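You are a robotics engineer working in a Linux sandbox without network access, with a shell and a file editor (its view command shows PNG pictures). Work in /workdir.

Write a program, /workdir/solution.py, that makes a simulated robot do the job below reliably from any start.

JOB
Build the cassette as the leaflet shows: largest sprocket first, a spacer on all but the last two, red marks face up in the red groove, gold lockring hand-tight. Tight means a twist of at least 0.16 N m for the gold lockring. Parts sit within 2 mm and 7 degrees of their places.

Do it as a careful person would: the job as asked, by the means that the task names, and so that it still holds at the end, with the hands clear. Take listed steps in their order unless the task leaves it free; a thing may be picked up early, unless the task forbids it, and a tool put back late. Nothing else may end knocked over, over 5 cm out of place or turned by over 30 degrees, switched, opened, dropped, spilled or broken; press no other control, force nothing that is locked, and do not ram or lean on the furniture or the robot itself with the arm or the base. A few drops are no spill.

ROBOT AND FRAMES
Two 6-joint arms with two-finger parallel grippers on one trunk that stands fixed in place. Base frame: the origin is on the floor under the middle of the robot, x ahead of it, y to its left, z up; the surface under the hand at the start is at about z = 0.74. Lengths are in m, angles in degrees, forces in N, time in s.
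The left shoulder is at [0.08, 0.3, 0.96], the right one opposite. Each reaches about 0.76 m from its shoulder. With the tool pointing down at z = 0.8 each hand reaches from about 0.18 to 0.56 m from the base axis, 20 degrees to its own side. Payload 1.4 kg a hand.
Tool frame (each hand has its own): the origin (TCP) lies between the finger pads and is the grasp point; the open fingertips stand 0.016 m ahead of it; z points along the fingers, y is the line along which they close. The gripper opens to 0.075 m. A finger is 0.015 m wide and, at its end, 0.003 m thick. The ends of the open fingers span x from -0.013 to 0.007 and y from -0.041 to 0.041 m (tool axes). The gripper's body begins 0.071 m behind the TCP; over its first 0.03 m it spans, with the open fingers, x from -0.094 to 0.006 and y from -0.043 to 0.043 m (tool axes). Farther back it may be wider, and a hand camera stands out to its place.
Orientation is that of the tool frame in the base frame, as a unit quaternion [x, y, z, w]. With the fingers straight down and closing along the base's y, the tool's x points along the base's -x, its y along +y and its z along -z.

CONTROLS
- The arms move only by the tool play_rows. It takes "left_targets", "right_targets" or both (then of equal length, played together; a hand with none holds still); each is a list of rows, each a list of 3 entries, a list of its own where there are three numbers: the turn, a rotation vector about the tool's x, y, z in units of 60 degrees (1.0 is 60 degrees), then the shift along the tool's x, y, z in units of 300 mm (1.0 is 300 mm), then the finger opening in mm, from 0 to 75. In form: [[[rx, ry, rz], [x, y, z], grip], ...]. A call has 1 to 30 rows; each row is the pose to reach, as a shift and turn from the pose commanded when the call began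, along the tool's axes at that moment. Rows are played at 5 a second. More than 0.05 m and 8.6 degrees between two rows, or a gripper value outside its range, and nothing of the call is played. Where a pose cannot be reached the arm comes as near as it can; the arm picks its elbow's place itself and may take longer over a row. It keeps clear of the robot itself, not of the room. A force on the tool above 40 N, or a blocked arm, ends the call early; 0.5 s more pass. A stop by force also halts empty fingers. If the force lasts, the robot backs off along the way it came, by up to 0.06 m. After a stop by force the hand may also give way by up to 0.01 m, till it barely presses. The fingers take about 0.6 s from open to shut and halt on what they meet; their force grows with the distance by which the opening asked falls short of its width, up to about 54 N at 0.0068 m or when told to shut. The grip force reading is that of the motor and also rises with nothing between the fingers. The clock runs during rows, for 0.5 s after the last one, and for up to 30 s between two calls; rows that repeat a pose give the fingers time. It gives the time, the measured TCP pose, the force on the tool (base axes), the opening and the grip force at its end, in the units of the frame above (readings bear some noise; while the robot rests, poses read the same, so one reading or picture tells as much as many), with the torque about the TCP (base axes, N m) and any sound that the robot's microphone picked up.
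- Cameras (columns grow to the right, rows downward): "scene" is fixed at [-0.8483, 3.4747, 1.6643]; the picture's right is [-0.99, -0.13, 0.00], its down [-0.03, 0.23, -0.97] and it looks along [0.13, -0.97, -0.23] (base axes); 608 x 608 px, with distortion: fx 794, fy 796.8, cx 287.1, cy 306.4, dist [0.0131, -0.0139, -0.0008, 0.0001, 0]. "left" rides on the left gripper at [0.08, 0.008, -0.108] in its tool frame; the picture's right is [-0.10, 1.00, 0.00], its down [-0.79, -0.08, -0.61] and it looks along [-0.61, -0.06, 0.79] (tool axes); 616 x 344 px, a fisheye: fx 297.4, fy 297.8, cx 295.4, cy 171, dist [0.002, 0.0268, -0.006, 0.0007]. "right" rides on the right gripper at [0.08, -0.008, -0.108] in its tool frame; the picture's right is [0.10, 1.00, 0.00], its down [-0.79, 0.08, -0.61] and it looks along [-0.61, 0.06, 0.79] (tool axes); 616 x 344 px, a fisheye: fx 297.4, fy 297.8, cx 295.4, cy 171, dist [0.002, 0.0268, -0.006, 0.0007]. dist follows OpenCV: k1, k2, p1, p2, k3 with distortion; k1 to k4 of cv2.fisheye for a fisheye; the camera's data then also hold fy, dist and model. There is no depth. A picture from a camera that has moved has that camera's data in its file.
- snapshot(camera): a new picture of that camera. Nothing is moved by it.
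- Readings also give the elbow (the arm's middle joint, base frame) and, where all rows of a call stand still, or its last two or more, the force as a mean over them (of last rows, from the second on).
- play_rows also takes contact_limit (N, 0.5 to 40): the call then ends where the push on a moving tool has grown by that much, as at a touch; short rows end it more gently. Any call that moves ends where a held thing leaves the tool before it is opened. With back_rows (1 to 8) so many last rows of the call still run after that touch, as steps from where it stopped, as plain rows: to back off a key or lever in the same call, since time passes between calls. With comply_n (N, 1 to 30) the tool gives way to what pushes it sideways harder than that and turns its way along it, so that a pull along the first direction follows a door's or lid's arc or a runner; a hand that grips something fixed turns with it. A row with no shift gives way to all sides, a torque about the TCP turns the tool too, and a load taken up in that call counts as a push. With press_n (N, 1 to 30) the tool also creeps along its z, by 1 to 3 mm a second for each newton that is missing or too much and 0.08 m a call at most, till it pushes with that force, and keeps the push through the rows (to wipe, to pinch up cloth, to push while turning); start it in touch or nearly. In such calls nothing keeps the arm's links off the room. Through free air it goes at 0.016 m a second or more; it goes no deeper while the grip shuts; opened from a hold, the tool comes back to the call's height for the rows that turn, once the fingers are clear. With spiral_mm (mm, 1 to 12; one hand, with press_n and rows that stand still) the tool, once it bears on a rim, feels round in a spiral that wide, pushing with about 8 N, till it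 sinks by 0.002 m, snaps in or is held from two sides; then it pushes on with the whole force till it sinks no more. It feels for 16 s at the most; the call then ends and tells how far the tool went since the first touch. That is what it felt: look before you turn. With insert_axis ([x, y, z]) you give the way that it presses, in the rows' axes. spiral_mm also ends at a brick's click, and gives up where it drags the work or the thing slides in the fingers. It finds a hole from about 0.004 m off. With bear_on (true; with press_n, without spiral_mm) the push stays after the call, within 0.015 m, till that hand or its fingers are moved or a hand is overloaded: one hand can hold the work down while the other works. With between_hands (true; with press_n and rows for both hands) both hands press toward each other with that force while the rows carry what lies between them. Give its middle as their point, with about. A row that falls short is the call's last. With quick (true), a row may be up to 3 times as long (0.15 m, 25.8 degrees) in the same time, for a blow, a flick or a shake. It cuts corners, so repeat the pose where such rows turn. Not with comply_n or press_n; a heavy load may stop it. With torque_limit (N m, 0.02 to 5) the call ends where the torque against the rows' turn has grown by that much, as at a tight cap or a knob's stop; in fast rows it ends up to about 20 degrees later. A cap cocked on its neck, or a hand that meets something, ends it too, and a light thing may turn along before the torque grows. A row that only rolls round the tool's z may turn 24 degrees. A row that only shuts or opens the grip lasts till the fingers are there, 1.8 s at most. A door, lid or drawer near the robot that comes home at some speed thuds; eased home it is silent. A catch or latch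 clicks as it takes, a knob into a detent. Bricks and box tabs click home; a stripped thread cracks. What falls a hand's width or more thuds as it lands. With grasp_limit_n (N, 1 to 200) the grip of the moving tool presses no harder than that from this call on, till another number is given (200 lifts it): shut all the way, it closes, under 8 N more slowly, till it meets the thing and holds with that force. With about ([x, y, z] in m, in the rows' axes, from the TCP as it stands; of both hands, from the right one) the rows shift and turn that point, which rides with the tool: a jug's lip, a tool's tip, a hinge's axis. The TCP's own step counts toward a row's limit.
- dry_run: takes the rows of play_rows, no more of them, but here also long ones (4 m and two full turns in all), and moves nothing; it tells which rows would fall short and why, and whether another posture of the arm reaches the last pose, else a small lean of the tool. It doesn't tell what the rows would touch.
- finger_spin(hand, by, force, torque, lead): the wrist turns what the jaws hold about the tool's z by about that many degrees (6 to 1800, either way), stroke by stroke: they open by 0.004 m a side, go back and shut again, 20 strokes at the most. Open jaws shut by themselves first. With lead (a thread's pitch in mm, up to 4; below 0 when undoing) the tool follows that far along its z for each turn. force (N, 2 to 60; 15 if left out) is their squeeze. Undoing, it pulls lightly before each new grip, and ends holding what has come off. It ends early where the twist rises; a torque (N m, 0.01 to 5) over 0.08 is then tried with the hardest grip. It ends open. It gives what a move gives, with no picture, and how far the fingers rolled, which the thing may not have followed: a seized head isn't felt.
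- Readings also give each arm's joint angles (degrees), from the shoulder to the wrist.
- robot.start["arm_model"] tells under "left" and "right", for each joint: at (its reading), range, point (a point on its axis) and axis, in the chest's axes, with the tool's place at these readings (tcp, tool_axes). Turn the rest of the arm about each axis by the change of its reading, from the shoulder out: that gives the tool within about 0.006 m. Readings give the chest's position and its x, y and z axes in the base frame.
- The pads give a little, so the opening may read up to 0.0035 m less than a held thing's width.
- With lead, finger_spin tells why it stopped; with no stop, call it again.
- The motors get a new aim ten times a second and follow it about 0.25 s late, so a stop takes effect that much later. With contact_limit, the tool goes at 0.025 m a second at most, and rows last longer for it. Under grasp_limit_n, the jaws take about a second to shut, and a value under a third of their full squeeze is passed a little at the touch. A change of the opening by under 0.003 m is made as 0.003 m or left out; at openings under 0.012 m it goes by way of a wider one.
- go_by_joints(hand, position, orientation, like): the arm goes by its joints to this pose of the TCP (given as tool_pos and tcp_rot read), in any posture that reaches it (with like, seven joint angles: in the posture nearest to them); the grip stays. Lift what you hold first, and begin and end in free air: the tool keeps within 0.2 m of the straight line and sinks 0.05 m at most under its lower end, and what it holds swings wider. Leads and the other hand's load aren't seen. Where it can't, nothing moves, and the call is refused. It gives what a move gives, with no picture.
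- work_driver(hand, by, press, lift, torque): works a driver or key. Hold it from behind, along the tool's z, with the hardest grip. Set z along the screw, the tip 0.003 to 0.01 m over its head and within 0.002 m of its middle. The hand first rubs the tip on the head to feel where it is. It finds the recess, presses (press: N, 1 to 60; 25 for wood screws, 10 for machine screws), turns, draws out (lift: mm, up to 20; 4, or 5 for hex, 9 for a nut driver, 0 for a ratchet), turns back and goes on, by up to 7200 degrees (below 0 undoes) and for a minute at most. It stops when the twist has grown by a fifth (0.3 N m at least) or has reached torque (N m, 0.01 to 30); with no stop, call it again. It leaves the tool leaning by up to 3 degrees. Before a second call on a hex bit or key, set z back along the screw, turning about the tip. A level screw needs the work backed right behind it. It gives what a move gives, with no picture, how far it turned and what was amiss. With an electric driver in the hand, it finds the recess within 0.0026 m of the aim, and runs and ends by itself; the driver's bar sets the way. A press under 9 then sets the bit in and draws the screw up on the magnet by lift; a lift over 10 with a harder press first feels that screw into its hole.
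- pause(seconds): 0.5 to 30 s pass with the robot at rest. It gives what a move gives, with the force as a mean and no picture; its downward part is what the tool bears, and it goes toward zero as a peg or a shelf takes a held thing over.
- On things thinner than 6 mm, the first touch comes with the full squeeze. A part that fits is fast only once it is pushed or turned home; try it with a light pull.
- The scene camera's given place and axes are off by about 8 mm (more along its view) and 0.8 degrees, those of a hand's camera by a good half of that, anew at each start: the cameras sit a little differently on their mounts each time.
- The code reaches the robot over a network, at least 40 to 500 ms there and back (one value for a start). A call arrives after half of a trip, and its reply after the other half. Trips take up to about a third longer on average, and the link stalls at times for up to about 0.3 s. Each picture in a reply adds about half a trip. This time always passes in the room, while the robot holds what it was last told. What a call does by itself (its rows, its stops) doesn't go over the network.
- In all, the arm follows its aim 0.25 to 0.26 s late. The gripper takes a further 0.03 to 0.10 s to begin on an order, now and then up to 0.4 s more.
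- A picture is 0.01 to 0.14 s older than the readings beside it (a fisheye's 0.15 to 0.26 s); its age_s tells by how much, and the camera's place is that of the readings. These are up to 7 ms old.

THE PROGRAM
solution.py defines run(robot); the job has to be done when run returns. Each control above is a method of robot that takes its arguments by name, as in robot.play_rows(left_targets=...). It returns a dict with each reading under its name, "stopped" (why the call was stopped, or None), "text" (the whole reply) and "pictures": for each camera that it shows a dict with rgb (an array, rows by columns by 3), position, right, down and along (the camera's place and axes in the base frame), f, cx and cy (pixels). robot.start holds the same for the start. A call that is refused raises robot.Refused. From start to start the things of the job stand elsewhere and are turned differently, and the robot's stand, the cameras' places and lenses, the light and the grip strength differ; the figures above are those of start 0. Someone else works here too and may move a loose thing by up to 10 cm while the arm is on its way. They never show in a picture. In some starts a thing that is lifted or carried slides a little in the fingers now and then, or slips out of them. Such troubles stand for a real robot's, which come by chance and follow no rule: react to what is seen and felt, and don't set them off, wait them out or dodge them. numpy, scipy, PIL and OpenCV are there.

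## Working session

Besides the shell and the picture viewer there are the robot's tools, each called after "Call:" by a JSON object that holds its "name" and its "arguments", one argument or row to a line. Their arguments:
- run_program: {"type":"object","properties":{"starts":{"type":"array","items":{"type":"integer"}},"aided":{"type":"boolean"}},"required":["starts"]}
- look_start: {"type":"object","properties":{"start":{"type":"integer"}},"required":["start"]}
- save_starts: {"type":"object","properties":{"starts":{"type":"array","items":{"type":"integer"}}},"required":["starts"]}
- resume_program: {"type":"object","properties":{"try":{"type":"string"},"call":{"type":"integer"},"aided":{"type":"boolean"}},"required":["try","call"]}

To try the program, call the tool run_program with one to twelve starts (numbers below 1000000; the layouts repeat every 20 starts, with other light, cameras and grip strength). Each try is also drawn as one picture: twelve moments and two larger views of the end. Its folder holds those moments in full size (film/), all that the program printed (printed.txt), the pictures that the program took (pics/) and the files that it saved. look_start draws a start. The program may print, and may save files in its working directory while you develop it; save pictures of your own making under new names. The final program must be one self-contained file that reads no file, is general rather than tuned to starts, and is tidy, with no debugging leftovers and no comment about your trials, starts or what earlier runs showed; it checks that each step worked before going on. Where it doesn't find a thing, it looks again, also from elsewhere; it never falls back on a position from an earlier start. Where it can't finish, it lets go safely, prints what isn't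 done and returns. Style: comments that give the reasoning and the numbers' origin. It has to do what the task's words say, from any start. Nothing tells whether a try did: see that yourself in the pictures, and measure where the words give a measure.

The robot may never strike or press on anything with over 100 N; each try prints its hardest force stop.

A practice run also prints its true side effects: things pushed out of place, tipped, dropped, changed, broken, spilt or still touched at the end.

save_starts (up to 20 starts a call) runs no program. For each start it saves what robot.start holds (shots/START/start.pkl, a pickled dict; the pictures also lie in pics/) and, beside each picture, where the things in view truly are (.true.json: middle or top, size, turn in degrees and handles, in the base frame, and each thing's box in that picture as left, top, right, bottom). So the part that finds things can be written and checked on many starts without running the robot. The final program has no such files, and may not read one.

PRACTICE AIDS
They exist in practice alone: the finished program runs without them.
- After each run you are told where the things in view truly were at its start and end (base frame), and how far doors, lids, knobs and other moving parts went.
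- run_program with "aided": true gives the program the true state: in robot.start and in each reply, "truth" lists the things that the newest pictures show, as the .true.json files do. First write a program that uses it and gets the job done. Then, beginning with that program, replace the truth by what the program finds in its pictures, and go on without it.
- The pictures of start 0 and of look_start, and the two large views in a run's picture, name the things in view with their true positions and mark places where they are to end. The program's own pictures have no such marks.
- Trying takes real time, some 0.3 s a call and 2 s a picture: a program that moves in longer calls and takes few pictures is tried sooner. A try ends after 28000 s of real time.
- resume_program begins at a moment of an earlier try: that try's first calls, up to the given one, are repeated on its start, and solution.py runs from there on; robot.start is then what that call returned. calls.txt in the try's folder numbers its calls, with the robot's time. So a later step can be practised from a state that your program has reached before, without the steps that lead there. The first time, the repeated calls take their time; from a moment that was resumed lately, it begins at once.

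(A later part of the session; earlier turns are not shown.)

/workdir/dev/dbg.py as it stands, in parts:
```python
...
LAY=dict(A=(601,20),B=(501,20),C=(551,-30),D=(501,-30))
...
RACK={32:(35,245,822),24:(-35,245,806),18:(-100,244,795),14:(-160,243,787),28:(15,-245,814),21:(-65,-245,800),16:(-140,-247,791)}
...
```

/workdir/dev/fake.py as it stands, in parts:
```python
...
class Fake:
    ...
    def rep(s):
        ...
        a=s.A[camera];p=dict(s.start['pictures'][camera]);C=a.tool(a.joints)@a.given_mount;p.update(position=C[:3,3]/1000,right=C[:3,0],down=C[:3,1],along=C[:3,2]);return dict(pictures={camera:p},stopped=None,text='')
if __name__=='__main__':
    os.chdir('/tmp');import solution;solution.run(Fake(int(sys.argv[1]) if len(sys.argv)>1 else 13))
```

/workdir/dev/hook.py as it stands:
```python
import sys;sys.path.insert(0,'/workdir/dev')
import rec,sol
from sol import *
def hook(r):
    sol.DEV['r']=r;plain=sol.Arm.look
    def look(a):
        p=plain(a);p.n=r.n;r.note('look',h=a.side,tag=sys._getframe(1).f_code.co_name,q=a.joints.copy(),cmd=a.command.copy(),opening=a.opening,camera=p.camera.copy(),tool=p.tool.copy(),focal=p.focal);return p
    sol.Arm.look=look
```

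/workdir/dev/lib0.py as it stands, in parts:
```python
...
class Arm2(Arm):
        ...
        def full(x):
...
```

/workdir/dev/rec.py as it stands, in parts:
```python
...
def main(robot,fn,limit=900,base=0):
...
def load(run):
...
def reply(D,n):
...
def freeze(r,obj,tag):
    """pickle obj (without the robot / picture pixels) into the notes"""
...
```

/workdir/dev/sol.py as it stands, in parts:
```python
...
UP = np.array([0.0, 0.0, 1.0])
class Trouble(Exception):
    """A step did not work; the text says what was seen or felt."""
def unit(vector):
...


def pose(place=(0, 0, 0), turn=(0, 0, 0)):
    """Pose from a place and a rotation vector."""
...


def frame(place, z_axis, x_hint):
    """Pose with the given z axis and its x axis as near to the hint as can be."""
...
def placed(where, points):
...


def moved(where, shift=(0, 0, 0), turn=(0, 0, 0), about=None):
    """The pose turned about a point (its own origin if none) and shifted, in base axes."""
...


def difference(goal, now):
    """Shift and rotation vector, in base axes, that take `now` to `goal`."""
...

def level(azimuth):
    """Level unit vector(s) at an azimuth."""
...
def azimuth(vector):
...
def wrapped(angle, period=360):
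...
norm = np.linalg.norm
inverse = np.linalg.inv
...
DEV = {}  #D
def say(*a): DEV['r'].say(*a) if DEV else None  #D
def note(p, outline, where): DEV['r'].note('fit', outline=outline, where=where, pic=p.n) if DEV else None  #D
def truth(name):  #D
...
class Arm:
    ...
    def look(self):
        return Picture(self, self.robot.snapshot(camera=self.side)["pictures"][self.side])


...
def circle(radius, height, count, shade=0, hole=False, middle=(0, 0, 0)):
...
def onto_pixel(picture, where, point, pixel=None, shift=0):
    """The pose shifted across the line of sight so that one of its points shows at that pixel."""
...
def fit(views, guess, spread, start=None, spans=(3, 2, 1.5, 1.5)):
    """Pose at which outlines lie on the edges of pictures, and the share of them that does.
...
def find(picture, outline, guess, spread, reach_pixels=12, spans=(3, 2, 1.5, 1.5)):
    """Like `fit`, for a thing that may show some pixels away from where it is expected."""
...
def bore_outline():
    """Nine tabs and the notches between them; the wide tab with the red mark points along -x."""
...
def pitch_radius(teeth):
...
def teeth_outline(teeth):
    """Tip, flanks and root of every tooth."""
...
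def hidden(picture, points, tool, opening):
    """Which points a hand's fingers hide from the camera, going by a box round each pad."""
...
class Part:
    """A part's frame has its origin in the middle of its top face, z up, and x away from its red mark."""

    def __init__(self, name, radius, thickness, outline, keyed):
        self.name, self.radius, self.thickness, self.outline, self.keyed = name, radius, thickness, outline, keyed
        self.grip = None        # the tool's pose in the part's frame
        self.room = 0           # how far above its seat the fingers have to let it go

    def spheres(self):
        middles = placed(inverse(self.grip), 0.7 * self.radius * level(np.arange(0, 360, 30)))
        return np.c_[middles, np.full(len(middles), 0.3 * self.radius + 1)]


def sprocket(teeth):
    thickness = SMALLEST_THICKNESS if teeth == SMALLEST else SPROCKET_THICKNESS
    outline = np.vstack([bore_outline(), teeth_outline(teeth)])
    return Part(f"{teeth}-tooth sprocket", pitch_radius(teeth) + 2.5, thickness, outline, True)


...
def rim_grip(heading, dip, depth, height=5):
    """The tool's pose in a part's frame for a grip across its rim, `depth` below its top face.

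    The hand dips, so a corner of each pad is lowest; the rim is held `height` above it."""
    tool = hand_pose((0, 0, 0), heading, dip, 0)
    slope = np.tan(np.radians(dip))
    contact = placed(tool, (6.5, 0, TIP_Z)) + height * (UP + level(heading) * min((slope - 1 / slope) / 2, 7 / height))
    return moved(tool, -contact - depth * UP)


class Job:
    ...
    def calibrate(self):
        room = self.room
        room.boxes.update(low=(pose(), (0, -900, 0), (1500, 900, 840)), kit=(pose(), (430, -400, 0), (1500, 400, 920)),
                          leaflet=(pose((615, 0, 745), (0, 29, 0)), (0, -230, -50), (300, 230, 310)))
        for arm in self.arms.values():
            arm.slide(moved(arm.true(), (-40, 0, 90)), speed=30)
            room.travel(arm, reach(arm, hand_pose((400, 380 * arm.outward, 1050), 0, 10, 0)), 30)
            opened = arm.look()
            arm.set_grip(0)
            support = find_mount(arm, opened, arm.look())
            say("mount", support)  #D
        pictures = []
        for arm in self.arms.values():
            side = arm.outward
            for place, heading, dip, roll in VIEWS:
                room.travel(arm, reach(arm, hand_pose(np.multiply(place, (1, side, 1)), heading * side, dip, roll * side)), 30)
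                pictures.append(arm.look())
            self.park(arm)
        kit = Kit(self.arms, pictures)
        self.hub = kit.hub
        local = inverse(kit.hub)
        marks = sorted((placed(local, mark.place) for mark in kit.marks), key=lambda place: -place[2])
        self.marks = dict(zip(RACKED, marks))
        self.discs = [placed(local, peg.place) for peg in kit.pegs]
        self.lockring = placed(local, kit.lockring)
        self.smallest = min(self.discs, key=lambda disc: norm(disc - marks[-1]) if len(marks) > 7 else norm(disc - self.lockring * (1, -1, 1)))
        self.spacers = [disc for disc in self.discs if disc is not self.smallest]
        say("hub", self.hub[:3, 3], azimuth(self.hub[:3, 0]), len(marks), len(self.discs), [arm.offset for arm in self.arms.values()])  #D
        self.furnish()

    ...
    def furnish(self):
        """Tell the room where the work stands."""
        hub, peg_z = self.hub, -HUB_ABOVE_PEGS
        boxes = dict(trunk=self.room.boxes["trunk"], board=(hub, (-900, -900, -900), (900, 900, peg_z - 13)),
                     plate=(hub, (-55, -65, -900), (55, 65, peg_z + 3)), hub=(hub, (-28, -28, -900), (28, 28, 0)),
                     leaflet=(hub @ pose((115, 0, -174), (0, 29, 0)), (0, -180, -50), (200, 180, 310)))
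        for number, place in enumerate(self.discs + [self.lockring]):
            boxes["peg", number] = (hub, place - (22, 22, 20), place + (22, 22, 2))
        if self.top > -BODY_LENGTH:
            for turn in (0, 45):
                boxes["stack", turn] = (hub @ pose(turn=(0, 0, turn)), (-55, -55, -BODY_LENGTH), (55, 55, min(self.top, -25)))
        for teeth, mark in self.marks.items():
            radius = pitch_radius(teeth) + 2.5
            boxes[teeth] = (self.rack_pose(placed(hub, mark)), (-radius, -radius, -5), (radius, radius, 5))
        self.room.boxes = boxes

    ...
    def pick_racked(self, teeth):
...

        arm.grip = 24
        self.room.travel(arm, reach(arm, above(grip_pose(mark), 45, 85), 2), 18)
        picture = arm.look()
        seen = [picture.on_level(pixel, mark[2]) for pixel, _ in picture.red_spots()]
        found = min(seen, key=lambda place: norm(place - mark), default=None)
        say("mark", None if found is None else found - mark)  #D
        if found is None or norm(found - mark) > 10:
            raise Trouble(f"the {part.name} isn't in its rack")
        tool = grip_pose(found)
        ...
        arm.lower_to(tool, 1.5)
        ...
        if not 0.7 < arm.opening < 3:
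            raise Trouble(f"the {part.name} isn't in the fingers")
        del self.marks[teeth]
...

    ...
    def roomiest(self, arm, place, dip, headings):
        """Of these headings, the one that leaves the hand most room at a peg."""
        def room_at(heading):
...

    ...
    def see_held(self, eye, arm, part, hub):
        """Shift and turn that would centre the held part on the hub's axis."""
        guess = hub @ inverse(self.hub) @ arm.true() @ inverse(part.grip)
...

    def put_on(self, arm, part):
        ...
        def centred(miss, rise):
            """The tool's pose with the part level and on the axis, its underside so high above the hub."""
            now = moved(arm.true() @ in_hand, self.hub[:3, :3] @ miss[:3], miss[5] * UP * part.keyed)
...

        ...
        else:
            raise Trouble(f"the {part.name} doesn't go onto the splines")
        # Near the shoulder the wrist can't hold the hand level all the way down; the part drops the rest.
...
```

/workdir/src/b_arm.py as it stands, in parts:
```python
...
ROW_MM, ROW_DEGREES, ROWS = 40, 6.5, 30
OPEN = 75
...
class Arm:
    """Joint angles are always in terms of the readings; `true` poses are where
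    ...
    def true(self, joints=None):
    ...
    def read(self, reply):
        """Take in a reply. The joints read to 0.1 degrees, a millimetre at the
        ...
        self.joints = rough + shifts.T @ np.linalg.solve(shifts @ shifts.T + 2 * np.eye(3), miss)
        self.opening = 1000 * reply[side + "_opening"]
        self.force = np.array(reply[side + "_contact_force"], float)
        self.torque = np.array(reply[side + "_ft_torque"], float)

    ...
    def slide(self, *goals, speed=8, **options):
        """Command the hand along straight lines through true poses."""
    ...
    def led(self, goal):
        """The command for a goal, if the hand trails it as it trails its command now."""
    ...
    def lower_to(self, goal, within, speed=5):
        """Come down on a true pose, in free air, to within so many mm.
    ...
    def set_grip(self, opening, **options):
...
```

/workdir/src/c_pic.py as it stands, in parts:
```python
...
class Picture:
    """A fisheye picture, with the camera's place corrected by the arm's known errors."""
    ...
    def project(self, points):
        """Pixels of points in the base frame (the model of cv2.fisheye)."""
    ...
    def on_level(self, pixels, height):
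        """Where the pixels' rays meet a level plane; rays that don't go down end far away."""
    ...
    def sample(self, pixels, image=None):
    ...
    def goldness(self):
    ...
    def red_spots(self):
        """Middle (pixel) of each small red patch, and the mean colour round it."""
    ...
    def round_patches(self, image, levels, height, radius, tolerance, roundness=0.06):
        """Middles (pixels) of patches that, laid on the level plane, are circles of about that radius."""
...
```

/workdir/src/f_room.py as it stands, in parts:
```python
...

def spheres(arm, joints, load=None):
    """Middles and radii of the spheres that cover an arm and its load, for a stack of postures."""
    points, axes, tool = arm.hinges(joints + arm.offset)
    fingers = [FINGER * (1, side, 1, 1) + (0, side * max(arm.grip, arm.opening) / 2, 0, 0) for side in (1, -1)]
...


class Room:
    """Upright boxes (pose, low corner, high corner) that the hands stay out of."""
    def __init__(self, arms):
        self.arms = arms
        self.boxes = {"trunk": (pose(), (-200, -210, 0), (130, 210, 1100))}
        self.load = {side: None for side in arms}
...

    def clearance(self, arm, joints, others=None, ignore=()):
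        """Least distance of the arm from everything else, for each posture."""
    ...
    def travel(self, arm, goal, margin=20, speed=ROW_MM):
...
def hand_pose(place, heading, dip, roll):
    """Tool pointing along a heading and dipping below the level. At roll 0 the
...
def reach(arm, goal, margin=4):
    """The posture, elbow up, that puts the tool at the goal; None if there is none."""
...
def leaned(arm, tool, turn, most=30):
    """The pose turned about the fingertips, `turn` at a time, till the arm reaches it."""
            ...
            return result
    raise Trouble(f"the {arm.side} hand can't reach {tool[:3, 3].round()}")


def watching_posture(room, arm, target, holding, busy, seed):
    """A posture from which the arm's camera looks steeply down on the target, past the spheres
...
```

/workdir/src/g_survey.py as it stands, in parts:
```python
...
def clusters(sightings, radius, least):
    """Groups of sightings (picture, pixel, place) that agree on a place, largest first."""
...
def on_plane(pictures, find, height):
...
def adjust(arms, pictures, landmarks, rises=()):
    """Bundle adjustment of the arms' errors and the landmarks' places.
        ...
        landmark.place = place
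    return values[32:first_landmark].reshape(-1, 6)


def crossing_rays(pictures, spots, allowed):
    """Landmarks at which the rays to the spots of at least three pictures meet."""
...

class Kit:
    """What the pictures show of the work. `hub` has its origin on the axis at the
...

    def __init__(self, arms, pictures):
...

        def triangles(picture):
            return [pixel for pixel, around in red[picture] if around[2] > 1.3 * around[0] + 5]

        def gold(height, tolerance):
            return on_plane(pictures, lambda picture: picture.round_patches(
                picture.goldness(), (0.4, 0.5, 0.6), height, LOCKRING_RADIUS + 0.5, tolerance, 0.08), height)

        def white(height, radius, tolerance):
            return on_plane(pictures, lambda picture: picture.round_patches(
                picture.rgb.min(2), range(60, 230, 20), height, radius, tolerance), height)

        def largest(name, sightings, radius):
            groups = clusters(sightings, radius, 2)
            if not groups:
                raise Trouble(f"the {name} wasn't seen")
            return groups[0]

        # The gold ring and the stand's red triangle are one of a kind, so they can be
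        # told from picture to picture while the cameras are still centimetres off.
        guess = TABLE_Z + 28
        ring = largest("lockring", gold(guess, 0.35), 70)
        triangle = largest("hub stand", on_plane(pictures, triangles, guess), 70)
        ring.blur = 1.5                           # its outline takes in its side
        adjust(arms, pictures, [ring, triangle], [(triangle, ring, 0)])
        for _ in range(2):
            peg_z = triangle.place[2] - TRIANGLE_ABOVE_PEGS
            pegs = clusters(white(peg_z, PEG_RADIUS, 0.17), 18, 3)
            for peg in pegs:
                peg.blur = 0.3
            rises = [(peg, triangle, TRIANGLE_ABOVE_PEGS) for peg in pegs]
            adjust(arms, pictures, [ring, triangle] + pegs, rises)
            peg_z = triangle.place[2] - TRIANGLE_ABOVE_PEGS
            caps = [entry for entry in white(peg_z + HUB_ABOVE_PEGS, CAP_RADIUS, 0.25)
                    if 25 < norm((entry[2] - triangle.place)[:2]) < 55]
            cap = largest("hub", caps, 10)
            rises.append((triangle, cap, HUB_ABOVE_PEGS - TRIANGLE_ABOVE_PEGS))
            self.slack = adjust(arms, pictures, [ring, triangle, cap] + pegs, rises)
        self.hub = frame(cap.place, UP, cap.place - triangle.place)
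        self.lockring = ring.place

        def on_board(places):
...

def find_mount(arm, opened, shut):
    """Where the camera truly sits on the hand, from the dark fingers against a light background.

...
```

```bash
cd /workdir; cp -r src /tmp/src_ctx4; python - <<'E'
s=open('src/g_survey.py').read()
a=s.index("class Kit:");b=s.index("def find_mount")
new='''def triangles(picture):
    """Red spots on blue: the triangle on the hub's stand."""
    return [pixel for pixel, around in picture.red_spots() if around[2] > 1.3 * around[0] + 5]


def white_discs(pictures, height, radius, tolerance):
    return on_plane(pictures, lambda picture: picture.round_patches(
        picture.rgb.min(2), range(60, 230, 20), height, radius, tolerance), height)


def gold_rings(pictures, height, tolerance):
    return on_plane(pictures, lambda picture: picture.round_patches(
        picture.goldness(), (0.4, 0.5, 0.6), height, LOCKRING_RADIUS + 0.5, tolerance, 0.08), height)


def largest(name, sightings, radius):
    groups = clusters(sightings, radius, 2)
    if not groups:
        raise Trouble(f"the {name} wasn't seen")
    return groups[0]


class Board:
    """The loose board that carries the hub, the pegs and the racks.

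    `hub` has its origin on the axis at the top of the freehub body, z up, and x
    pointing away from the red groove. All other places are kept in that frame."""

    def __init__(self, arms, pictures):
        # The gold ring and the stand's red triangle are one of a kind, so they can be
        # told from picture to picture while the cameras are still centimetres off.
        guess = TABLE_Z + 28
        ring = largest("lockring", gold_rings(pictures, guess, 0.35), 70)
        triangle = largest("hub stand", on_plane(pictures, triangles, guess), 70)
        ring.blur = 1.5                           # its outline takes in its side
        adjust(arms, pictures, [ring, triangle], [(triangle, ring, 0)])
        for _ in range(2):
            pegs = clusters(white_discs(pictures, triangle.place[2] - TRIANGLE_ABOVE_PEGS, PEG_RADIUS, 0.17), 18, 3)
            for peg in pegs:
                peg.blur = 0.3
            rises = [(peg, triangle, TRIANGLE_ABOVE_PEGS) for peg in pegs]
            adjust(arms, pictures, [ring, triangle] + pegs, rises)
            rise = HUB_ABOVE_PEGS - TRIANGLE_ABOVE_PEGS
            cap = largest("hub", [entry for entry in white_discs(pictures, triangle.place[2] + rise, CAP_RADIUS, 0.25)
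                                  if 25 < norm((entry[2] - triangle.place)[:2]) < 55], 10)
            adjust(arms, pictures, [ring, triangle, cap] + pegs, rises + [(triangle, cap, rise)])
        misses = [norm(picture.project(peg.place) - pixel) for peg in pegs for picture, pixel in peg.pixels.items()]
        say("pegs", len(pegs), len(misses), np.percentile(misses, [50, 90, 100]))  #D
        if len(pegs) != SPACERS + 1 or np.percentile(misses, 90) > 2:
            raise Trouble("the pictures don't agree on the pegs")
        self.hub = frame(cap.place, UP, cap.place - triangle.place)
        local = inverse(self.hub)
        self.triangle, self.lockring = placed(local, triangle.place), placed(local, ring.place)
        # The spacers are black; the peg with the lightest ring round it holds the smallest sprocket.
        pegs.sort(key=lambda peg: np.median([
            np.median(picture.sample(picture.project(peg.place + 20 * level(np.arange(0, 360, 15)))[None]))
            for picture in peg.pixels]))
        self.pegs = [placed(local, peg.place) for peg in pegs]
        self.marks = self.racked_marks(pictures)
        self.groove_seen = False

    def racked_marks(self, pictures):
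        """The red mark of each racked sprocket. They stand on one floor, so a mark's height tells the size."""
        def over_board(places):
            local = placed(inverse(self.hub), places)
            return ((local[:, 2] > -HUB_ABOVE_PEGS + 20) & (local[:, 2] < -50) & (local[:, 0] < 100)
                    & (norm(local[:, :2], axis=1) > 70) & (norm(local[:, :2], axis=1) < 400))

        spots = {picture: [pixel for pixel, _ in picture.red_spots()] for picture in pictures}
        marks = sorted((placed(inverse(self.hub), mark.place) for mark in crossing_rays(pictures, spots, over_board)),
                       key=lambda place: -place[2])
        floors = [mark[2] - MARK_RADIUS - pitch_radius(teeth) for teeth, mark in zip(RACKED, marks)]
        say("floors", len(marks), np.array(floors))  #D
        if len(marks) != len(RACKED) or np.ptp(floors) > 5:
            raise Trouble("not all sprockets were seen in their racks")
        return dict(zip(RACKED, marks))

    def rack_pose(self, mark):
        """A racked sprocket stands with its mark on top and its marked face toward the robot."""
        return frame(mark - MARK_RADIUS * UP, -self.hub[:3, 0], -UP)

    def refind(self, pictures):
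        """Find the moved board by the pattern of its pegs and its triangle; tells whether it was found."""
        height = self.hub[2, 3] - HUB_ABOVE_PEGS
        sightings = white_discs(pictures, height, PEG_RADIUS, 0.17) + on_plane(pictures, triangles, height + TRIANGLE_ABOVE_PEGS)
        seen, options = np.array([place for _, _, place in sightings]).reshape(-1, 3), [(0, self.hub)]
        for turn in range(-45, 46) if len(seen) else ():
            origins = (seen[:, None] - placed(pose(turn=turn * UP), self.pegs + [self.triangle]))[..., :2]
            candidates = origins.reshape(-1, 2)
            gaps = norm(candidates[:, None, None] - origins, axis=3).min(1)
            scores = np.clip(1 - (gaps / 7) ** 2, 0, 1).sum(1)
            options.append((scores.max(), pose(np.r_[candidates[scores.argmax()], self.hub[2, 3]], turn * UP)))
        score, hub = max(options, key=lambda option: option[0])
        say("refind", len(seen), round(score, 1), difference(hub, self.hub))  #D
        # The pegs stand in rows of three, so four of them also fit with the board one peg off.
        if score > 4.4:
            self.hub = hub
        return score > 4.4

    def see_hub(self, picture):
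        """The hub's pose as a picture from above shows it, from its cap and the white pegs; None if it isn't there."""
        discs = np.vstack([circle(PEG_RADIUS, 0, 24, 1, middle=peg) for peg in self.pegs])
        hub, support = find(picture, discs, self.hub, (4, 4, 1.5, 0.7, 0.7, 1.5), 12, (5, 3, 2, 1.5))
        cap, cap_support = find(picture, circle(CAP_RADIUS, 0, 32, 1), hub, (3, 3, 4, 0.01, 0.01, 0.01), 10)
        hub = onto_pixel(picture, hub, (0, 0, 0), picture.project(cap[:3, 3]))
        say("see_hub", difference(hub, self.hub), round(support, 2), round(cap_support, 2), difference(cap, hub)[2].round(1))  #D
        if support < 0.4 or cap_support < 0.7:
            return None
        if not self.groove_seen:
            # One of the flange's 16 light spoke holes is in line with the groove; they
            # give its direction far better than the triangle does.
            angles = np.arange(0, 360, 1.5)
            shades = picture.sample(picture.project(placed(hub, 25.67 * level(angles) - 40.6 * UP))[None])[0].sum(1)
            turn = pose(turn=np.degrees(np.angle(shades @ np.exp(16j * np.radians(angles)))) / 16 * UP)
            say("yaw", azimuth(turn[:3, 0]))  #D
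            hub, self.groove_seen = hub @ turn, True
            for place in self.pegs + list(self.marks.values()) + [self.lockring, self.triangle]:
                place[:] = placed(inverse(turn), place)
        self.hub = frame(np.r_[hub[:2, 3], self.hub[2, 3]], UP, hub[:3, 0])
        return hub


'''
s=s[:a]+new+s[b:]
s=s.replace("    return values[32:first_landmark].reshape(-1, 6)\n","")
open('src/g_survey.py','w').write(s)
E
cat > src/a_const.py <<'E'


TABLE_Z = 740
TIP_Z = 16
SLACK = np.array([0.15, 0.08, 0.08, 0.15, 0.15, 0.2])
PEG_RADIUS = 15.0
CAP_RADIUS = 7.7
HUB_ABOVE_PEGS = 153.5
TRIANGLE_ABOVE_PEGS = 2.5
LOCKRING_RADIUS = 19.5
RACKED = (32, 28, 24, 21, 18, 16, 14)
SMALLEST = 12
SPACERS = 6
SPROCKET_THICKNESS, SPACER_THICKNESS, SMALLEST_THICKNESS = 1.8, 3.0, 5.0
BODY_LENGTH = 35.0
MARK_RADIUS = 20.7
SPACER_RADIUS = 21.5
E
cat > src/h_job.py <<'E'


# ---------------------------------------------------------------------------
# The job
# ---------------------------------------------------------------------------

VIEWS = [((320, 170, 910), 20, 70, 0), ((330, 150, 900), 30, 70, 30), ((370, 160, 910), 20, 60, 30),
         ((380, 180, 940), 10, 40, 60), ((370, 120, 910), -30, 70, -30), ((320, 120, 930), -70, 50, -60),
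         ((600, -30, 1010), -40, 50, -120), ((590, -40, 980), -30, 50, 90), ((430, 20, 970), 40, 30, -150)]
DIP = 45
WATCHING = np.array([15, 52, 48, 40, 65, 108.0])
WORKING_X = 502


class Part:
    """A part's frame has its origin in the middle of its top face, z up, and x away from its red mark."""

    def __init__(self, name, radius, thickness, outline, keyed):
        self.name, self.radius, self.thickness, self.outline, self.keyed = name, radius, thickness, outline, keyed
        self.grip = None        # the tool's pose in the part's frame
        self.room = 0           # how far above its seat the fingers have to let it go

    def spheres(self):
        middles = placed(inverse(self.grip), 0.7 * self.radius * level(np.arange(0, 360, 30)))
        return np.c_[middles, np.full(len(middles), 0.3 * self.radius + 1)]


def sprocket(teeth):
    thickness = SMALLEST_THICKNESS if teeth == SMALLEST else SPROCKET_THICKNESS
    outline = np.vstack([bore_outline(), teeth_outline(teeth)])
    return Part(f"{teeth}-tooth sprocket", pitch_radius(teeth) + 2.5, thickness, outline, True)


def spacer():
    outline = np.vstack([circle(SPACER_RADIUS, 0, 48, -1), circle(17.75, 0, 48, -1, True)])
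    return Part("spacer", SPACER_RADIUS, SPACER_THICKNESS, outline, False)


def rim_grip(heading, dip, depth, height=5):
    """The tool's pose in a part's frame for a grip across its rim, `depth` below its top face.

    The hand dips, so a corner of each pad is lowest; the rim is held `height` above it."""
    tool = hand_pose((0, 0, 0), heading, dip, 0)
    slope = np.tan(np.radians(dip))
    contact = placed(tool, (6.5, 0, TIP_Z)) + height * (UP + level(heading) * max(min((slope - 1 / slope) / 2, 7 / height), -1.5))
    return moved(tool, -contact - depth * UP)


class Job:
    def __init__(self, robot):
        self.arms = {side: Arm(robot, side) for side in ("left", "right")}
        self.room = Room(self.arms)
        self.top = -BODY_LENGTH          # of the stack, from the top of the freehub body
        self.pulled = 0.0

    def other(self, arm):
        return self.arms["right" if arm.side == "left" else "left"]

    def nearer(self, place):
        """The arm on whose side of the board a place (in the hub's frame) lies."""
        return self.arms["left" if place[1] > 0 else "right"]

    def go(self, arm, tool, margin=18, speed=ROW_MM):
        posture = reach(arm, tool, 2)
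        if posture is None:
            raise Trouble(f"the {arm.side} hand can't reach {tool[:3, 3].round()}")
        self.room.travel(arm, posture, margin, speed)

    def park(self, arm):
        self.go(arm, hand_pose((380, 380 * arm.outward, 1000), 0, 45, 0), 25)

    # --- finding things

    def expect_anywhere(self):
        self.room.boxes = dict(trunk=TRUNK, low=(pose(), (0, -900, 0), (1500, 900, 840)), kit=(pose(), (430, -400, 0), (1500, 400, 920)),
                               leaflet=(pose((615, 0, 745), (0, 29, 0)), (0, -230, -50), (300, 230, 310)))

    def views(self, arm):
        side = arm.outward
        for place, heading, dip, roll in VIEWS:
            self.go(arm, hand_pose(np.multiply(place, (1, side, 1)), heading * side, dip, roll * side), 30)
            yield arm.look()

    def calibrate(self):
        self.expect_anywhere()
        for arm in self.arms.values():
            arm.slide(moved(arm.true(), (-40, 0, 90)), speed=30)
            self.go(arm, hand_pose((400, 380 * arm.outward, 1050), 0, 10, 0), 30)
            opened = arm.look()
            arm.set_grip(0)
            support = find_mount(arm, opened, arm.look())
            say("mount", support)  #D
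        pictures = []
        for arm in self.arms.values():
            pictures += self.views(arm)
            self.park(arm)
        self.board = board = Board(self.arms, pictures)
        self.spacers = list(range(SPACERS))
        self.leaflet = board.hub @ pose((115, 0, -174), (0, 29, 0))
        say("hub", board.hub[:3, 3], azimuth(board.hub[:3, 0]), board.pegs[-1], [arm.offset for arm in self.arms.values()])  #D
        self.furnish()

    def refind_board(self, arm):
        self.expect_anywhere()
        pictures = []
        for picture in self.views(arm):
            pictures.append(picture)
            if self.board.refind(pictures):
                return self.furnish()
        raise Trouble("the board wasn't found again")

    def furnish(self):
        """Tell the room where the work stands."""
        board = self.board
        hub, peg_z = board.hub, -HUB_ABOVE_PEGS
        boxes = dict(trunk=TRUNK, board=(hub, (-900, -900, -900), (900, 900, peg_z - 13)),
                     plate=(hub, (-55, -65, -900), (55, 65, peg_z + 3)), hub=(hub, (-28, -28, -900), (28, 28, 0)),
                     leaflet=(self.leaflet, (0, -180, -50), (200, 180, 310)))
        for number, place in enumerate(board.pegs + [board.lockring]):
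            boxes["peg", number] = (hub, place - (22, 22, 20), place + (22, 22, 2))
        if self.top > -BODY_LENGTH:
            for turn in (0, 45):
                boxes["stack", turn] = (hub @ pose(turn=(0, 0, turn)), (-55, -55, -BODY_LENGTH), (55, 55, min(self.top, -25)))
        for teeth, mark in board.marks.items():
            radius = pitch_radius(teeth) + 2.5
            boxes[teeth] = (board.rack_pose(placed(hub, mark)), (-radius, -radius, -5), (radius, radius, 5))
        self.room.boxes = boxes

    # --- at the pegs

    def roomiest(self, arm, place, headings):
        """Of these headings, the one that leaves the hand most room at a peg."""
        def room_at(heading):
            joints = reach(arm, moved(rim_grip(heading, DIP, 0), place + 14 * UP), 6)
            return -99 if joints is None else min(self.room.clearance(arm, joints), 25) - abs(heading + 20 * arm.outward) / 10
        return max(headings, key=room_at)

    def see_peg(self, arm, where, grip):
        """Go above a peg and find it. `where` is a level pose at its top, `grip` the tool's pose from there."""
        self.go(arm, moved(where @ grip, 45 * UP), 15)
        picture = arm.look()
        found, support = find(picture, circle(PEG_RADIUS, 0, 48, 1), where, (4, 4, 1.5, 0.3, 0.3, 0.01), 16)
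        say("peg", difference(found, where), round(support, 2))  #D
        if support < 0.5:
            raise Trouble("a peg isn't where it was")
        return frame(found[:3, 3], UP, where[:3, 0]), picture

    def close_in(self, arm, tool):
        arm.slide(arm.led(moved(tool, 15 * UP)))
        arm.lower_to(tool, 1.2)
        say("at pick", difference(arm.true(), tool))  #D

    def lift_by_rim(self, arm, part, where):
        """Take a part off its peg. At full squeeze the pads sink in by 2 mm and would
        hold the peg's foot too, so they squeeze firmly only once they are above it."""
        tool = where @ part.grip
        self.close_in(arm, tool)
        arm.look()  #D
        arm.set_grip(2 * part.radius - 2.5)
        say("gripped", arm.opening, arm.squeeze, difference(arm.true(), tool))  #D
        arm.look()  #D
        arm.slide(moved(arm.true(), 22 * UP), speed=3)
        rise = difference(arm.true(), tool)[2]
        say("lifted", arm.opening, arm.squeeze, rise, arm.force)  #D
        if rise < 8:
            raise Trouble(f"the {part.name} sticks on its peg")
        arm.set_grip(2 * part.radius - 7.5)
        arm.slide(moved(tool, 50 * UP))
        say("firm", arm.opening, arm.squeeze)  #D
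        arm.look()  #D
        if arm.opening < arm.grip + 1.5:
            raise Trouble(f"the {part.name} isn't in the fingers")

    def shift_board(self, distance):
        """Slide the board along x with both hands, each holding a middle peg."""
        board, starts, lags = self.board, {}, {}
        for arm in self.arms.values():
            row = sorted((peg for peg in board.pegs[:SPACERS] if self.nearer(peg) is arm), key=lambda peg: peg[0])
            place = placed(board.hub, row[1])
            arm.grip = 2 * SPACER_RADIUS + 16
            grip = rim_grip(self.roomiest(arm, place, range(-30, 31, 10)), DIP, 5.5, 4)
            self.close_in(arm, self.see_peg(arm, pose(place), grip)[0] @ grip)
            arm.set_grip(0)
            say("holds", arm.opening, arm.squeeze)  #D
            if arm.opening < SPACER_RADIUS:
                raise Trouble("the board's peg isn't in the fingers")
            starts[arm], lags[arm] = arm.true(), difference(arm.true(arm.command), arm.true())
        for _ in range(30):
            rests = {arm: distance - difference(arm.true(), starts[arm])[0] for arm in starts}
            say("shift", np.array(list(rests.values())), [difference(arm.true(arm.command), arm.true())[[0, 2, 4]] for arm in starts], [difference(arm.true(), starts[arm])[1:3] for arm in starts])  #D
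            if max(rest * np.sign(distance) for rest in rests.values()) < 4:
                break
            for arm, rest in rests.items():
                if abs(difference(arm.true(arm.command), arm.true())[0]) > 70:
                    raise Trouble("the board doesn't slide")
                arm.slide(moved(arm.true(arm.command), (np.clip(0.6 * rest, -14, 14), 0, 0)), speed=5)
        for arm in starts:
            arm.slide(moved(starts[arm], (difference(arm.true(), starts[arm])[0], 0, 0)), speed=5)
        for arm in starts:
            arm.set_grip(2 * SPACER_RADIUS + 16)
            arm.slide(moved(arm.true(), 60 * UP))
        board.hub = moved(board.hub, (distance, 0, 0))
        self.pulled -= distance
        self.furnish()
        for arm in starts:
            self.park(arm)
        self.refind_board(arm)

    def pick_spacer(self, arm):
        part, board = spacer(), self.board
        number = max(self.spacers, key=lambda number: (self.nearer(board.pegs[number]) is arm, board.pegs[number][0]))
        place = placed(board.hub, board.pegs[number])
        heading = -30 * arm.outward
        part.grip, part.room = rim_grip(heading, DIP, 1.5), 2.5
        turn = self.roomiest(arm, place, range(-60, 61, 10)) - heading
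        arm.grip = 2 * part.radius + 16
        peg, _ = self.see_peg(arm, pose(place, turn * UP), part.grip)
        self.lift_by_rim(arm, part, moved(peg, -0.5 * UP))
        self.spacers.remove(number)
        return part

    def see_smallest(self, arm, part, turn, grip):
        """The smallest sprocket's pose on its peg."""
        peg, picture = self.see_peg(arm, pose(placed(self.board.hub, self.board.pegs[-1]), turn * UP), grip)
        middle = peg[:3, 3] + 1.5 * UP
        marks = [picture.on_level(pixel, middle[2]) - middle for pixel, _ in picture.red_spots()]
        marks = [mark for mark in marks if abs(norm(mark) - MARK_RADIUS) < 5]
        if not marks:
            raise Trouble(f"the {part.name}'s mark wasn't seen")
        guess = frame(middle, UP, -marks[0])
        found, support = fit([(picture, teeth_outline(SMALLEST))], guess, (1, 1, 1, 0.3, 0.3, 4))
        note(picture, part.outline, found)  #D
        say("smallest", marks, azimuth(guess[:3, 0]), difference(found, guess), support)  #D
        return frame(found[:3, 3], UP, found[:3, 0])

    def turn_smallest(self):
        """The smallest sprocket lies flat, and its mark has to point toward the groove's side before
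        a dipping hand can bring it to the hub. An upright hand turns it on its peg, while the hub is still bare."""
        part, board = sprocket(SMALLEST), self.board
        arm = self.nearer(board.pegs[-1])
        arm.grip = OPEN - 5
        place = placed(board.hub, board.pegs[-1])
        middle = azimuth(place - arm.points[0])
        where = self.see_smallest(arm, part, 0, hand_pose((0, 0, 15), middle, 90, 0))
        turn = wrapped(azimuth(board.hub[:3, 0]) - azimuth(where[:3, 0]))
        tool = hand_pose(where[:3, 3] + (TIP_Z - 7) * UP, middle - turn / 2, 90, 0)
        arm.slide(moved(tool, 45 * UP, turn / 4 * UP), moved(tool, 30 * UP), speed=20)
        self.close_in(arm, tool)
        arm.set_grip(2 * part.radius - 5)
        say("gripped", arm.opening, arm.squeeze, difference(arm.true(), tool))  #D
        arm.look()  #D
        arm.slide(*[moved(tool, -3 * UP, share * turn * UP) for share in (0.05, 0.5, 1)], speed=25)
        say("turned", arm.opening, arm.squeeze, difference(arm.true(), tool))  #D
        arm.set_grip(OPEN - 5)
        arm.slide(moved(arm.true(), 60 * UP))
        arm.look()  #D

    def pick_smallest(self):
        part, board = sprocket(SMALLEST), self.board
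        arm = self.nearer(board.pegs[-1])
        arm.grip = OPEN - 5
        heading = -30 * arm.outward
        part.grip, part.room = rim_grip(heading, DIP, 1, 5), 1
        where = self.see_smallest(arm, part, 0, part.grip)
        self.lift_by_rim(arm, part, where)
        return arm, part

    # --- at the racks

    def pick_racked(self, teeth):
        part, board = sprocket(teeth), self.board
        arm, mark = self.nearer(board.marks[teeth]), placed(board.hub, board.marks[teeth])
        tips = max(part.radius - 18, SPACER_RADIUS + 0.5)
        part.grip = frame((-tips - TIP_Z, 0, -part.thickness / 2), (1, 0, 0), np.array([0, arm.outward, 0.0]))
        part.room = 0 if self.top == -BODY_LENGTH else 3

        def above(tool, rise, back=0):
            return leaned(arm, moved(tool, rise * UP - back * board.hub[:3, 0]), -board.hub[:3, 1])

        arm.grip = 24
        self.go(arm, above(board.rack_pose(mark) @ part.grip, 45, 85))
        picture = arm.look()
        seen = [picture.on_level(pixel, mark[2]) for pixel, _ in picture.red_spots()]
        found = min(seen, key=lambda place: norm(place - mark), default=None)
        say("mark", None if found is None else found - mark)  #D
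        if found is None or norm(found - mark) > 10:
            raise Trouble(f"the {part.name} isn't in its rack")
        tool = above(board.rack_pose(found) @ part.grip, 0)
        arm.slide(above(tool, 45), above(tool, 22), speed=15)
        arm.lower_to(tool, 1.8)
        say("at pick", difference(arm.true(), tool), np.degrees(np.arccos(-tool[2, 2])).round())  #D
        arm.set_grip(0)
        held = arm.true()
        say("gripped", arm.opening, arm.squeeze, difference(held, tool))  #D
        # The slot lets the sprocket lean by just a degree; rocking it keeps it from binding.
        arm.slide(*[above(moved(held, 1.5 * (-1) ** k * board.hub[:3, 0], 0.5 * (-1) ** (k // 2) * UP), 3 * k) for k in range(1, 9)], speed=4)
        rise = difference(arm.true(), held)[2]
        say("lifted", arm.opening, arm.force, rise)  #D
        if rise < 10:
            raise Trouble(f"the {part.name} sticks in its rack")
        arm.slide(above(tool, 45), speed=6)
        if not 0.7 < arm.opening < 3:
            raise Trouble(f"the {part.name} isn't in the fingers")
        del board.marks[teeth]
        return arm, part

    # --- putting on

    def watch(self, arm, part):
        """Bring the other hand's camera over the hub; returns that hand and the hub as it sees it."""
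        eye, board = self.other(arm), self.board
        eye.grip = 0
        for _ in range(3):
            self.furnish()
            postures = np.array([reach(arm, leaned(arm, board.hub @ pose((0, 0, rise)) @ part.grip, board.hub[:3, 1]), 2)
                                 for rise in (2, 25, self.top + 5)])
            middles, radii = spheres(arm, postures, part.spheres())
            posture, cost = watching_posture(self.room, eye, board.hub[:3, 3], spheres(arm, postures[0]),
                                             (np.vstack(middles), np.tile(radii, 3)), WATCHING)
            sight = (eye.true(posture) @ eye.mount)[:3, 3] - board.hub[:3, 3]  #D
            say("watch", posture, round(cost), round(np.degrees(np.arccos(unit(sight)[2]))), round(norm(sight)))  #D
            self.room.travel(eye, posture, 18)
            hub = board.see_hub(eye.look())
            if hub is not None:
                return eye, hub
            self.refind_board(eye)
        raise Trouble("the hub wasn't seen")

    def see_held(self, eye, arm, part, hub):
        """Shift and turn that would centre the held part on the hub's axis."""
        guess = arm.true() @ inverse(part.grip)
        picture = eye.look()
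        outline = part.outline[~hidden(picture, placed(guess, part.outline[:, :3]), guess @ part.grip, arm.opening)]
        found, support = find(picture, outline, guess, (3, 3, 1, 1.5, 1.5, 4 if part.keyed else 0.01), 14)
        miss = difference(np.eye(4), inverse(hub) @ found)
        note(picture, outline, found)  #D
        say("held", miss, round(support, 2), "kin", difference(found, guess))  #D
        return miss, support

    def enter(self, arm, part, eye, hub):
        """Get the held part onto the splines."""
        board, in_hand = self.board, inverse(part.grip)

        def height():
            return (arm.true() @ in_hand)[2, 3] - board.hub[2, 3] - part.thickness

        def centred(miss, rise):
            """The tool's pose with the part level and on the axis, its underside so high above the hub."""
            now = moved(arm.true() @ in_hand, board.hub[:3, :3] @ miss[:3], miss[5] * UP * part.keyed)
            return frame(np.r_[now[:2, 3], board.hub[2, 3] + part.thickness + rise], UP, now[:3, 0]) @ part.grip

        self.go(arm, board.hub @ pose((0, 0, 25 + part.thickness)) @ part.grip, 12, 25)
        arm.slide(arm.led(board.hub @ pose((0, 0, 7 + part.thickness)) @ part.grip), speed=5)
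        sag = max((arm.true(arm.command) - arm.true())[2, 3], 0)
        say("hover", height(), sag)  #D
        miss, support = self.see_held(eye, arm, part, hub)
        arm.slide(centred(miss, sag + 3), centred(miss, sag - 12), speed=2)
        for attempt in range(14):
            say("height", round(height(), 1), arm.force)  #D
            miss, support = self.see_held(eye, arm, part, hub)
            middle = centred(miss, sag - 12)
            if height() < -5 and norm(miss[:2]) < 3:
                return centred
            if height() < 0 and norm(miss[:2]) < 0.7:
                # On the splines it stays in the middle when it is pushed aside.
                arm.slide(moved(middle, 7 * level(90 * attempt)), speed=4)
                pushed = self.see_held(eye, arm, part, hub)[0]
                arm.slide(middle, speed=4)
                if norm(pushed[:2]) < 0.9:
                    return centred
            axis = (middle @ in_hand)[:3, 3]
            size, way = (2, 2.8, 2.4, 3.3)[attempt % 4], (-1) ** attempt
            arm.slide(*[moved(middle, size * level(way * angle), part.keyed * np.cos(np.radians(2 * angle)) * UP, axis)
                        for angle in range(45, 361, 45)], middle, rest=0)
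        raise Trouble(f"the {part.name} doesn't go onto the splines")

    def put_on(self, arm, part):
        self.room.load[arm.side] = part.spheres()
        eye, hub = self.watch(arm, part)
        centred = self.enter(arm, part, eye, hub)
        lowest = self.top + part.room
        # Near the shoulder the wrist can't hold the hand level all the way down; the part drops the rest.
        down = next(tool for tool in (centred(np.zeros(6), rise) for rise in np.arange(lowest - 3, 9, 2))
                    if reach(arm, tool, 2) is not None)
        arm.slide(down, speed=3)
        say("down", round((arm.true() @ inverse(part.grip))[2, 3] - self.board.hub[2, 3] - part.thickness, 1), "aim", lowest, arm.force, arm.torque)  #D
        arm.look()  #D
        back = -level(azimuth(down[:3, 2]))
        dip = np.cross(back, UP)
        if arm.opening < 10:
            arm.set_grip(7)
            away = [leaned(arm, moved(down, 26 * back, 6 * dip, placed(down, (0, 0, TIP_Z))), dip)]
            away.append(leaned(arm, moved(away[0], 45 * back + 20 * UP, 10 * dip), dip))
        else:
            arm.set_grip(min(2 * part.radius + 10, OPEN))
            away = [moved(down, 15 * back + 12 * UP), moved(down, 80 * back + (20 - lowest) * UP)]
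        self.room.load[arm.side] = None
        arm.slide(away[0], speed=4)
        arm.slide(away[1], speed=10)
        arm.look()  #D
        self.top += part.thickness
        picture = eye.look()
        seat = hub @ pose((0, 0, self.top))
        found, support = find(picture, part.outline, seat, (1, 1, 8, 3, 3, 3 if part.keyed else 0.01), 6)
        note(picture, part.outline, found)  #D
        say("SEATED", part.name, difference(inverse(seat) @ found, np.eye(4)), round(support, 2), truth(part.name))  #D
        self.furnish()

    def fetch_board(self):
        if self.board.hub[0, 3] > WORKING_X + 12:
            self.shift_board(WORKING_X - self.board.hub[0, 3])

    def add_racked(self, teeth):
        arm, part = self.pick_racked(teeth)
        self.put_on(arm, part)
        return arm

    def add_spacer(self, arm):
        self.put_on(arm, self.pick_spacer(arm))

    def add_smallest(self):
        self.put_on(*self.pick_smallest())
E
python - <<'E'
import re
s=open('/workdir/src/f_room.py').read()
s=s.replace('''        self.boxes = {"trunk": (pose(), (-200, -210, 0), (130, 210, 1100))}''','''        self.boxes = dict(trunk=TRUNK)''')
s=s.replace('''

def spheres(''','''TRUNK = (pose(), (-200, -210, 0), (130, 210, 1100))


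def spheres(''',1).replace("38)]\nTRUNK","38)]\nTRUNK")
open('/workdir/src/f_room.py','w').write(s)
s=open('/workdir/src/b_arm.py').read()
s=s.replace('''        self.force = np''','''        self.squeeze = reply[side + "_finger_force"]
        self.force = np''')
open('/workdir/src/b_arm.py','w').write(s)
s=open('/workdir/src/c_pic.py').read()
open('/workdir/src/c_pic.py','w').write(s)
E
grep -n -B2 -A2 "^TRUNK" src/f_room.py
cat > solution.py <<'E'
import sys;sys.path.insert(0,'/workdir/dev')
from hook import *
def job(r):
    hook(r);J=Job(r);J.calibrate();rec.freeze(r,J,'survey')
    J.fetch_board();J.turn_smallest();rec.freeze(r,J,'ready')
    for n in RACKED:
        a=J.add_racked(n);rec.freeze(r,J,n)
        if n!=14:J.add_spacer(a);rec.freeze(r,J,f's{n}')
    J.add_smallest();rec.freeze(r,J,12)
def run(robot):rec.main(robot,job,3000)
E
cat > dev/fake2.py <<'E'
"""Fake robot with stubbed vision for offline checks: fake2.py LAYOUT"""
import sys,os;sys.path[:0]=['/workdir','/workdir/dev']
from fake import *;import sol,solution
from dbg import LAY,RACK
L=sys.argv[1] if len(sys.argv)>1 else 'C';H=np.r_[LAY[L],0.];B=[]
def init(s,A,P):
    s.hub=pose(H+(0,0,919));s.marks={t:np.array([x,y,z+20.7-919]) for t,(x,y,z) in RACK.items()};s.lockring=np.array([-145,-42,768-919.]);s.triangle=np.array([-40,0,-151.])
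    s.pegs=[np.array([x,y,-153.5]) for x,y in[(x,y) for x in(-155,-80,-5) for y in(122,-122)]+[(-145,42)]];B.append(s)
sol.Board.__init__=init;sol.Board.refind=lambda s,p:True;sol.Board.see_hub=lambda s,p:s.hub
sol.find_mount=lambda *a:1;sol.find=lambda p,o,g,*a,**k:(g,1.);sol.fit=lambda v,g,*a,**k:(g,1.)
M12=[20.7];ts=sol.Job.turn_smallest
def ts2(s):ts(s);M12[0]=-20.7
sol.Job.turn_smallest=ts2
sol.Picture.red_spots=lambda p:[(p.project(placed(B[0].hub,m)),np.zeros(3)) for m in list(B[0].marks.values())+[B[0].pegs[-1]+(M12[0],0,1.5)]]
F=Fake(13);rep=F.rep;W=dict(left=1.4,right=1.4)
def rep2():
    r=rep()
    for h in F.g:
        g=F.g[h];T=F.cmd[h];r[h+'_opening']=((g+3 if 25<g<52 else g) if g>1 else 38 if T[2,3]<800 and T[2,2]>-.9 else 1.4)/1000
    return r
F.rep=rep2
os.chdir('/tmp');solution.run(F)
E
src/build.sh; for l in A D; do timeout 280 python dev/fake2.py $l; tail -4 /tmp/log.txt | cut -c1-200; done
```

```text
13-LIMBS = [(1, 1, 2, 0.5, 45), (1, 1, 2, 1.0, 60), (2, 2, 3, 0.25, 60), (2, 2, 3, 0.5, 52),
14-         (2, 2, 3, 0.75, 45), (2, 2, 3, 1.0, 48), (3, 3, 4, 0.6, 38)]
15:TRUNK = (pose(), (-200, -210, 0), (130, 210, 1100))
16-
17-
calls 440 real 18 cpu 19
[433] held [-0.01 -0.03  7.    0.01  0.03  0.04] 1.0 kin [0. 0. 0. 0. 0. 0.]
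[434] down -6.4 aim -3.3999999999999995 [-0.4 -0.1 -0.6] [-0.01  0.02 -0.01]
[440] SEATED 12-tooth sprocket [0. 0. 0. 0. 0. 0.] 1.0 []
[440] STATE 12
calls 403 real 18 cpu 19
[396] held [-0.03 -0.03  7.02 -0.02  0.01  0.01] 1.0 kin [0. 0. 0. 0. 0. 0.]
[397] down -6.4 aim -3.3999999999999995 [-0.4 -0.1 -0.6] [-0.01  0.02 -0.01]
[403] SEATED 12-tooth sprocket [0. 0. 0. 0. 0. 0.] 1.0 []
[403] STATE 12
```

```bash
cd /workdir; cat > dev/replay.py <<'E'
"""replay.py run... : survey on the logged replies of earlier runs"""
import sys;sys.path.insert(0,'/workdir/dev')
from dbg import *;import rec
class Replay:
    def __init__(s,run):s.D=rec.load(run);s.start=rec.reply(s.D,0);s.n=0
    def __getattr__(s,name):
        if name.startswith('_'):raise AttributeError
        def g(**k):
            s.n+=1;assert s.D['log'][s.n][0]==name,(s.n,name);return rec.reply(s.D,s.n) if name=='snapshot' else s.D['log'][s.n][2]
        return g
    def say(s,*a):print(*a)
    def note(s,*a,**k):pass
if __name__=='__main__':
    for run in sys.argv[1:]:
        r=Replay(run);sol.DEV['r']=r;J=Job(r)
        try:J.calibrate()
        except Trouble as e:print('TROUBLE',e)
E
timeout 500 python dev/replay.py 015_start20 015_start21 015_start22 015_start23 | cut -c1-200 | grep -v mount
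```

```text
pegs 7 99 [0.2  0.41 1.07]
floors 8 [-162.59 -161.1  -161.31 -160.48 -160.16 -156.41 -156.55]
TROUBLE not all sprockets were seen in their racks
pegs 7 91 [0.22 0.41 0.89]
floors 7 [-162.55 -161.14 -162.74 -163.15 -160.39 -161.75 -160.44]
hub [505.21  40.67 919.99] 1.4571686520127718 [-145.55   40.16 -153.  ] [array([-2.29,  0.04,  0.26,  1.89,  1.8 ,  0.17]), array([ 1.69,  0.94, -1.72, -2.22, -1.25,  0.4 ])]
pegs 7 96 [0.2  0.51 1.17]
floors 8 [-162.82 -161.3  -161.54 -161.64 -160.34 -159.16 -157.37]
TROUBLE not all sprockets were seen in their racks
pegs 7 87 [0.2  0.36 1.39]
floors 6 [-162.58 -161.37 -162.35 -161.14 -161.25 -165.13]
TROUBLE not all sprockets were seen in their racks
```

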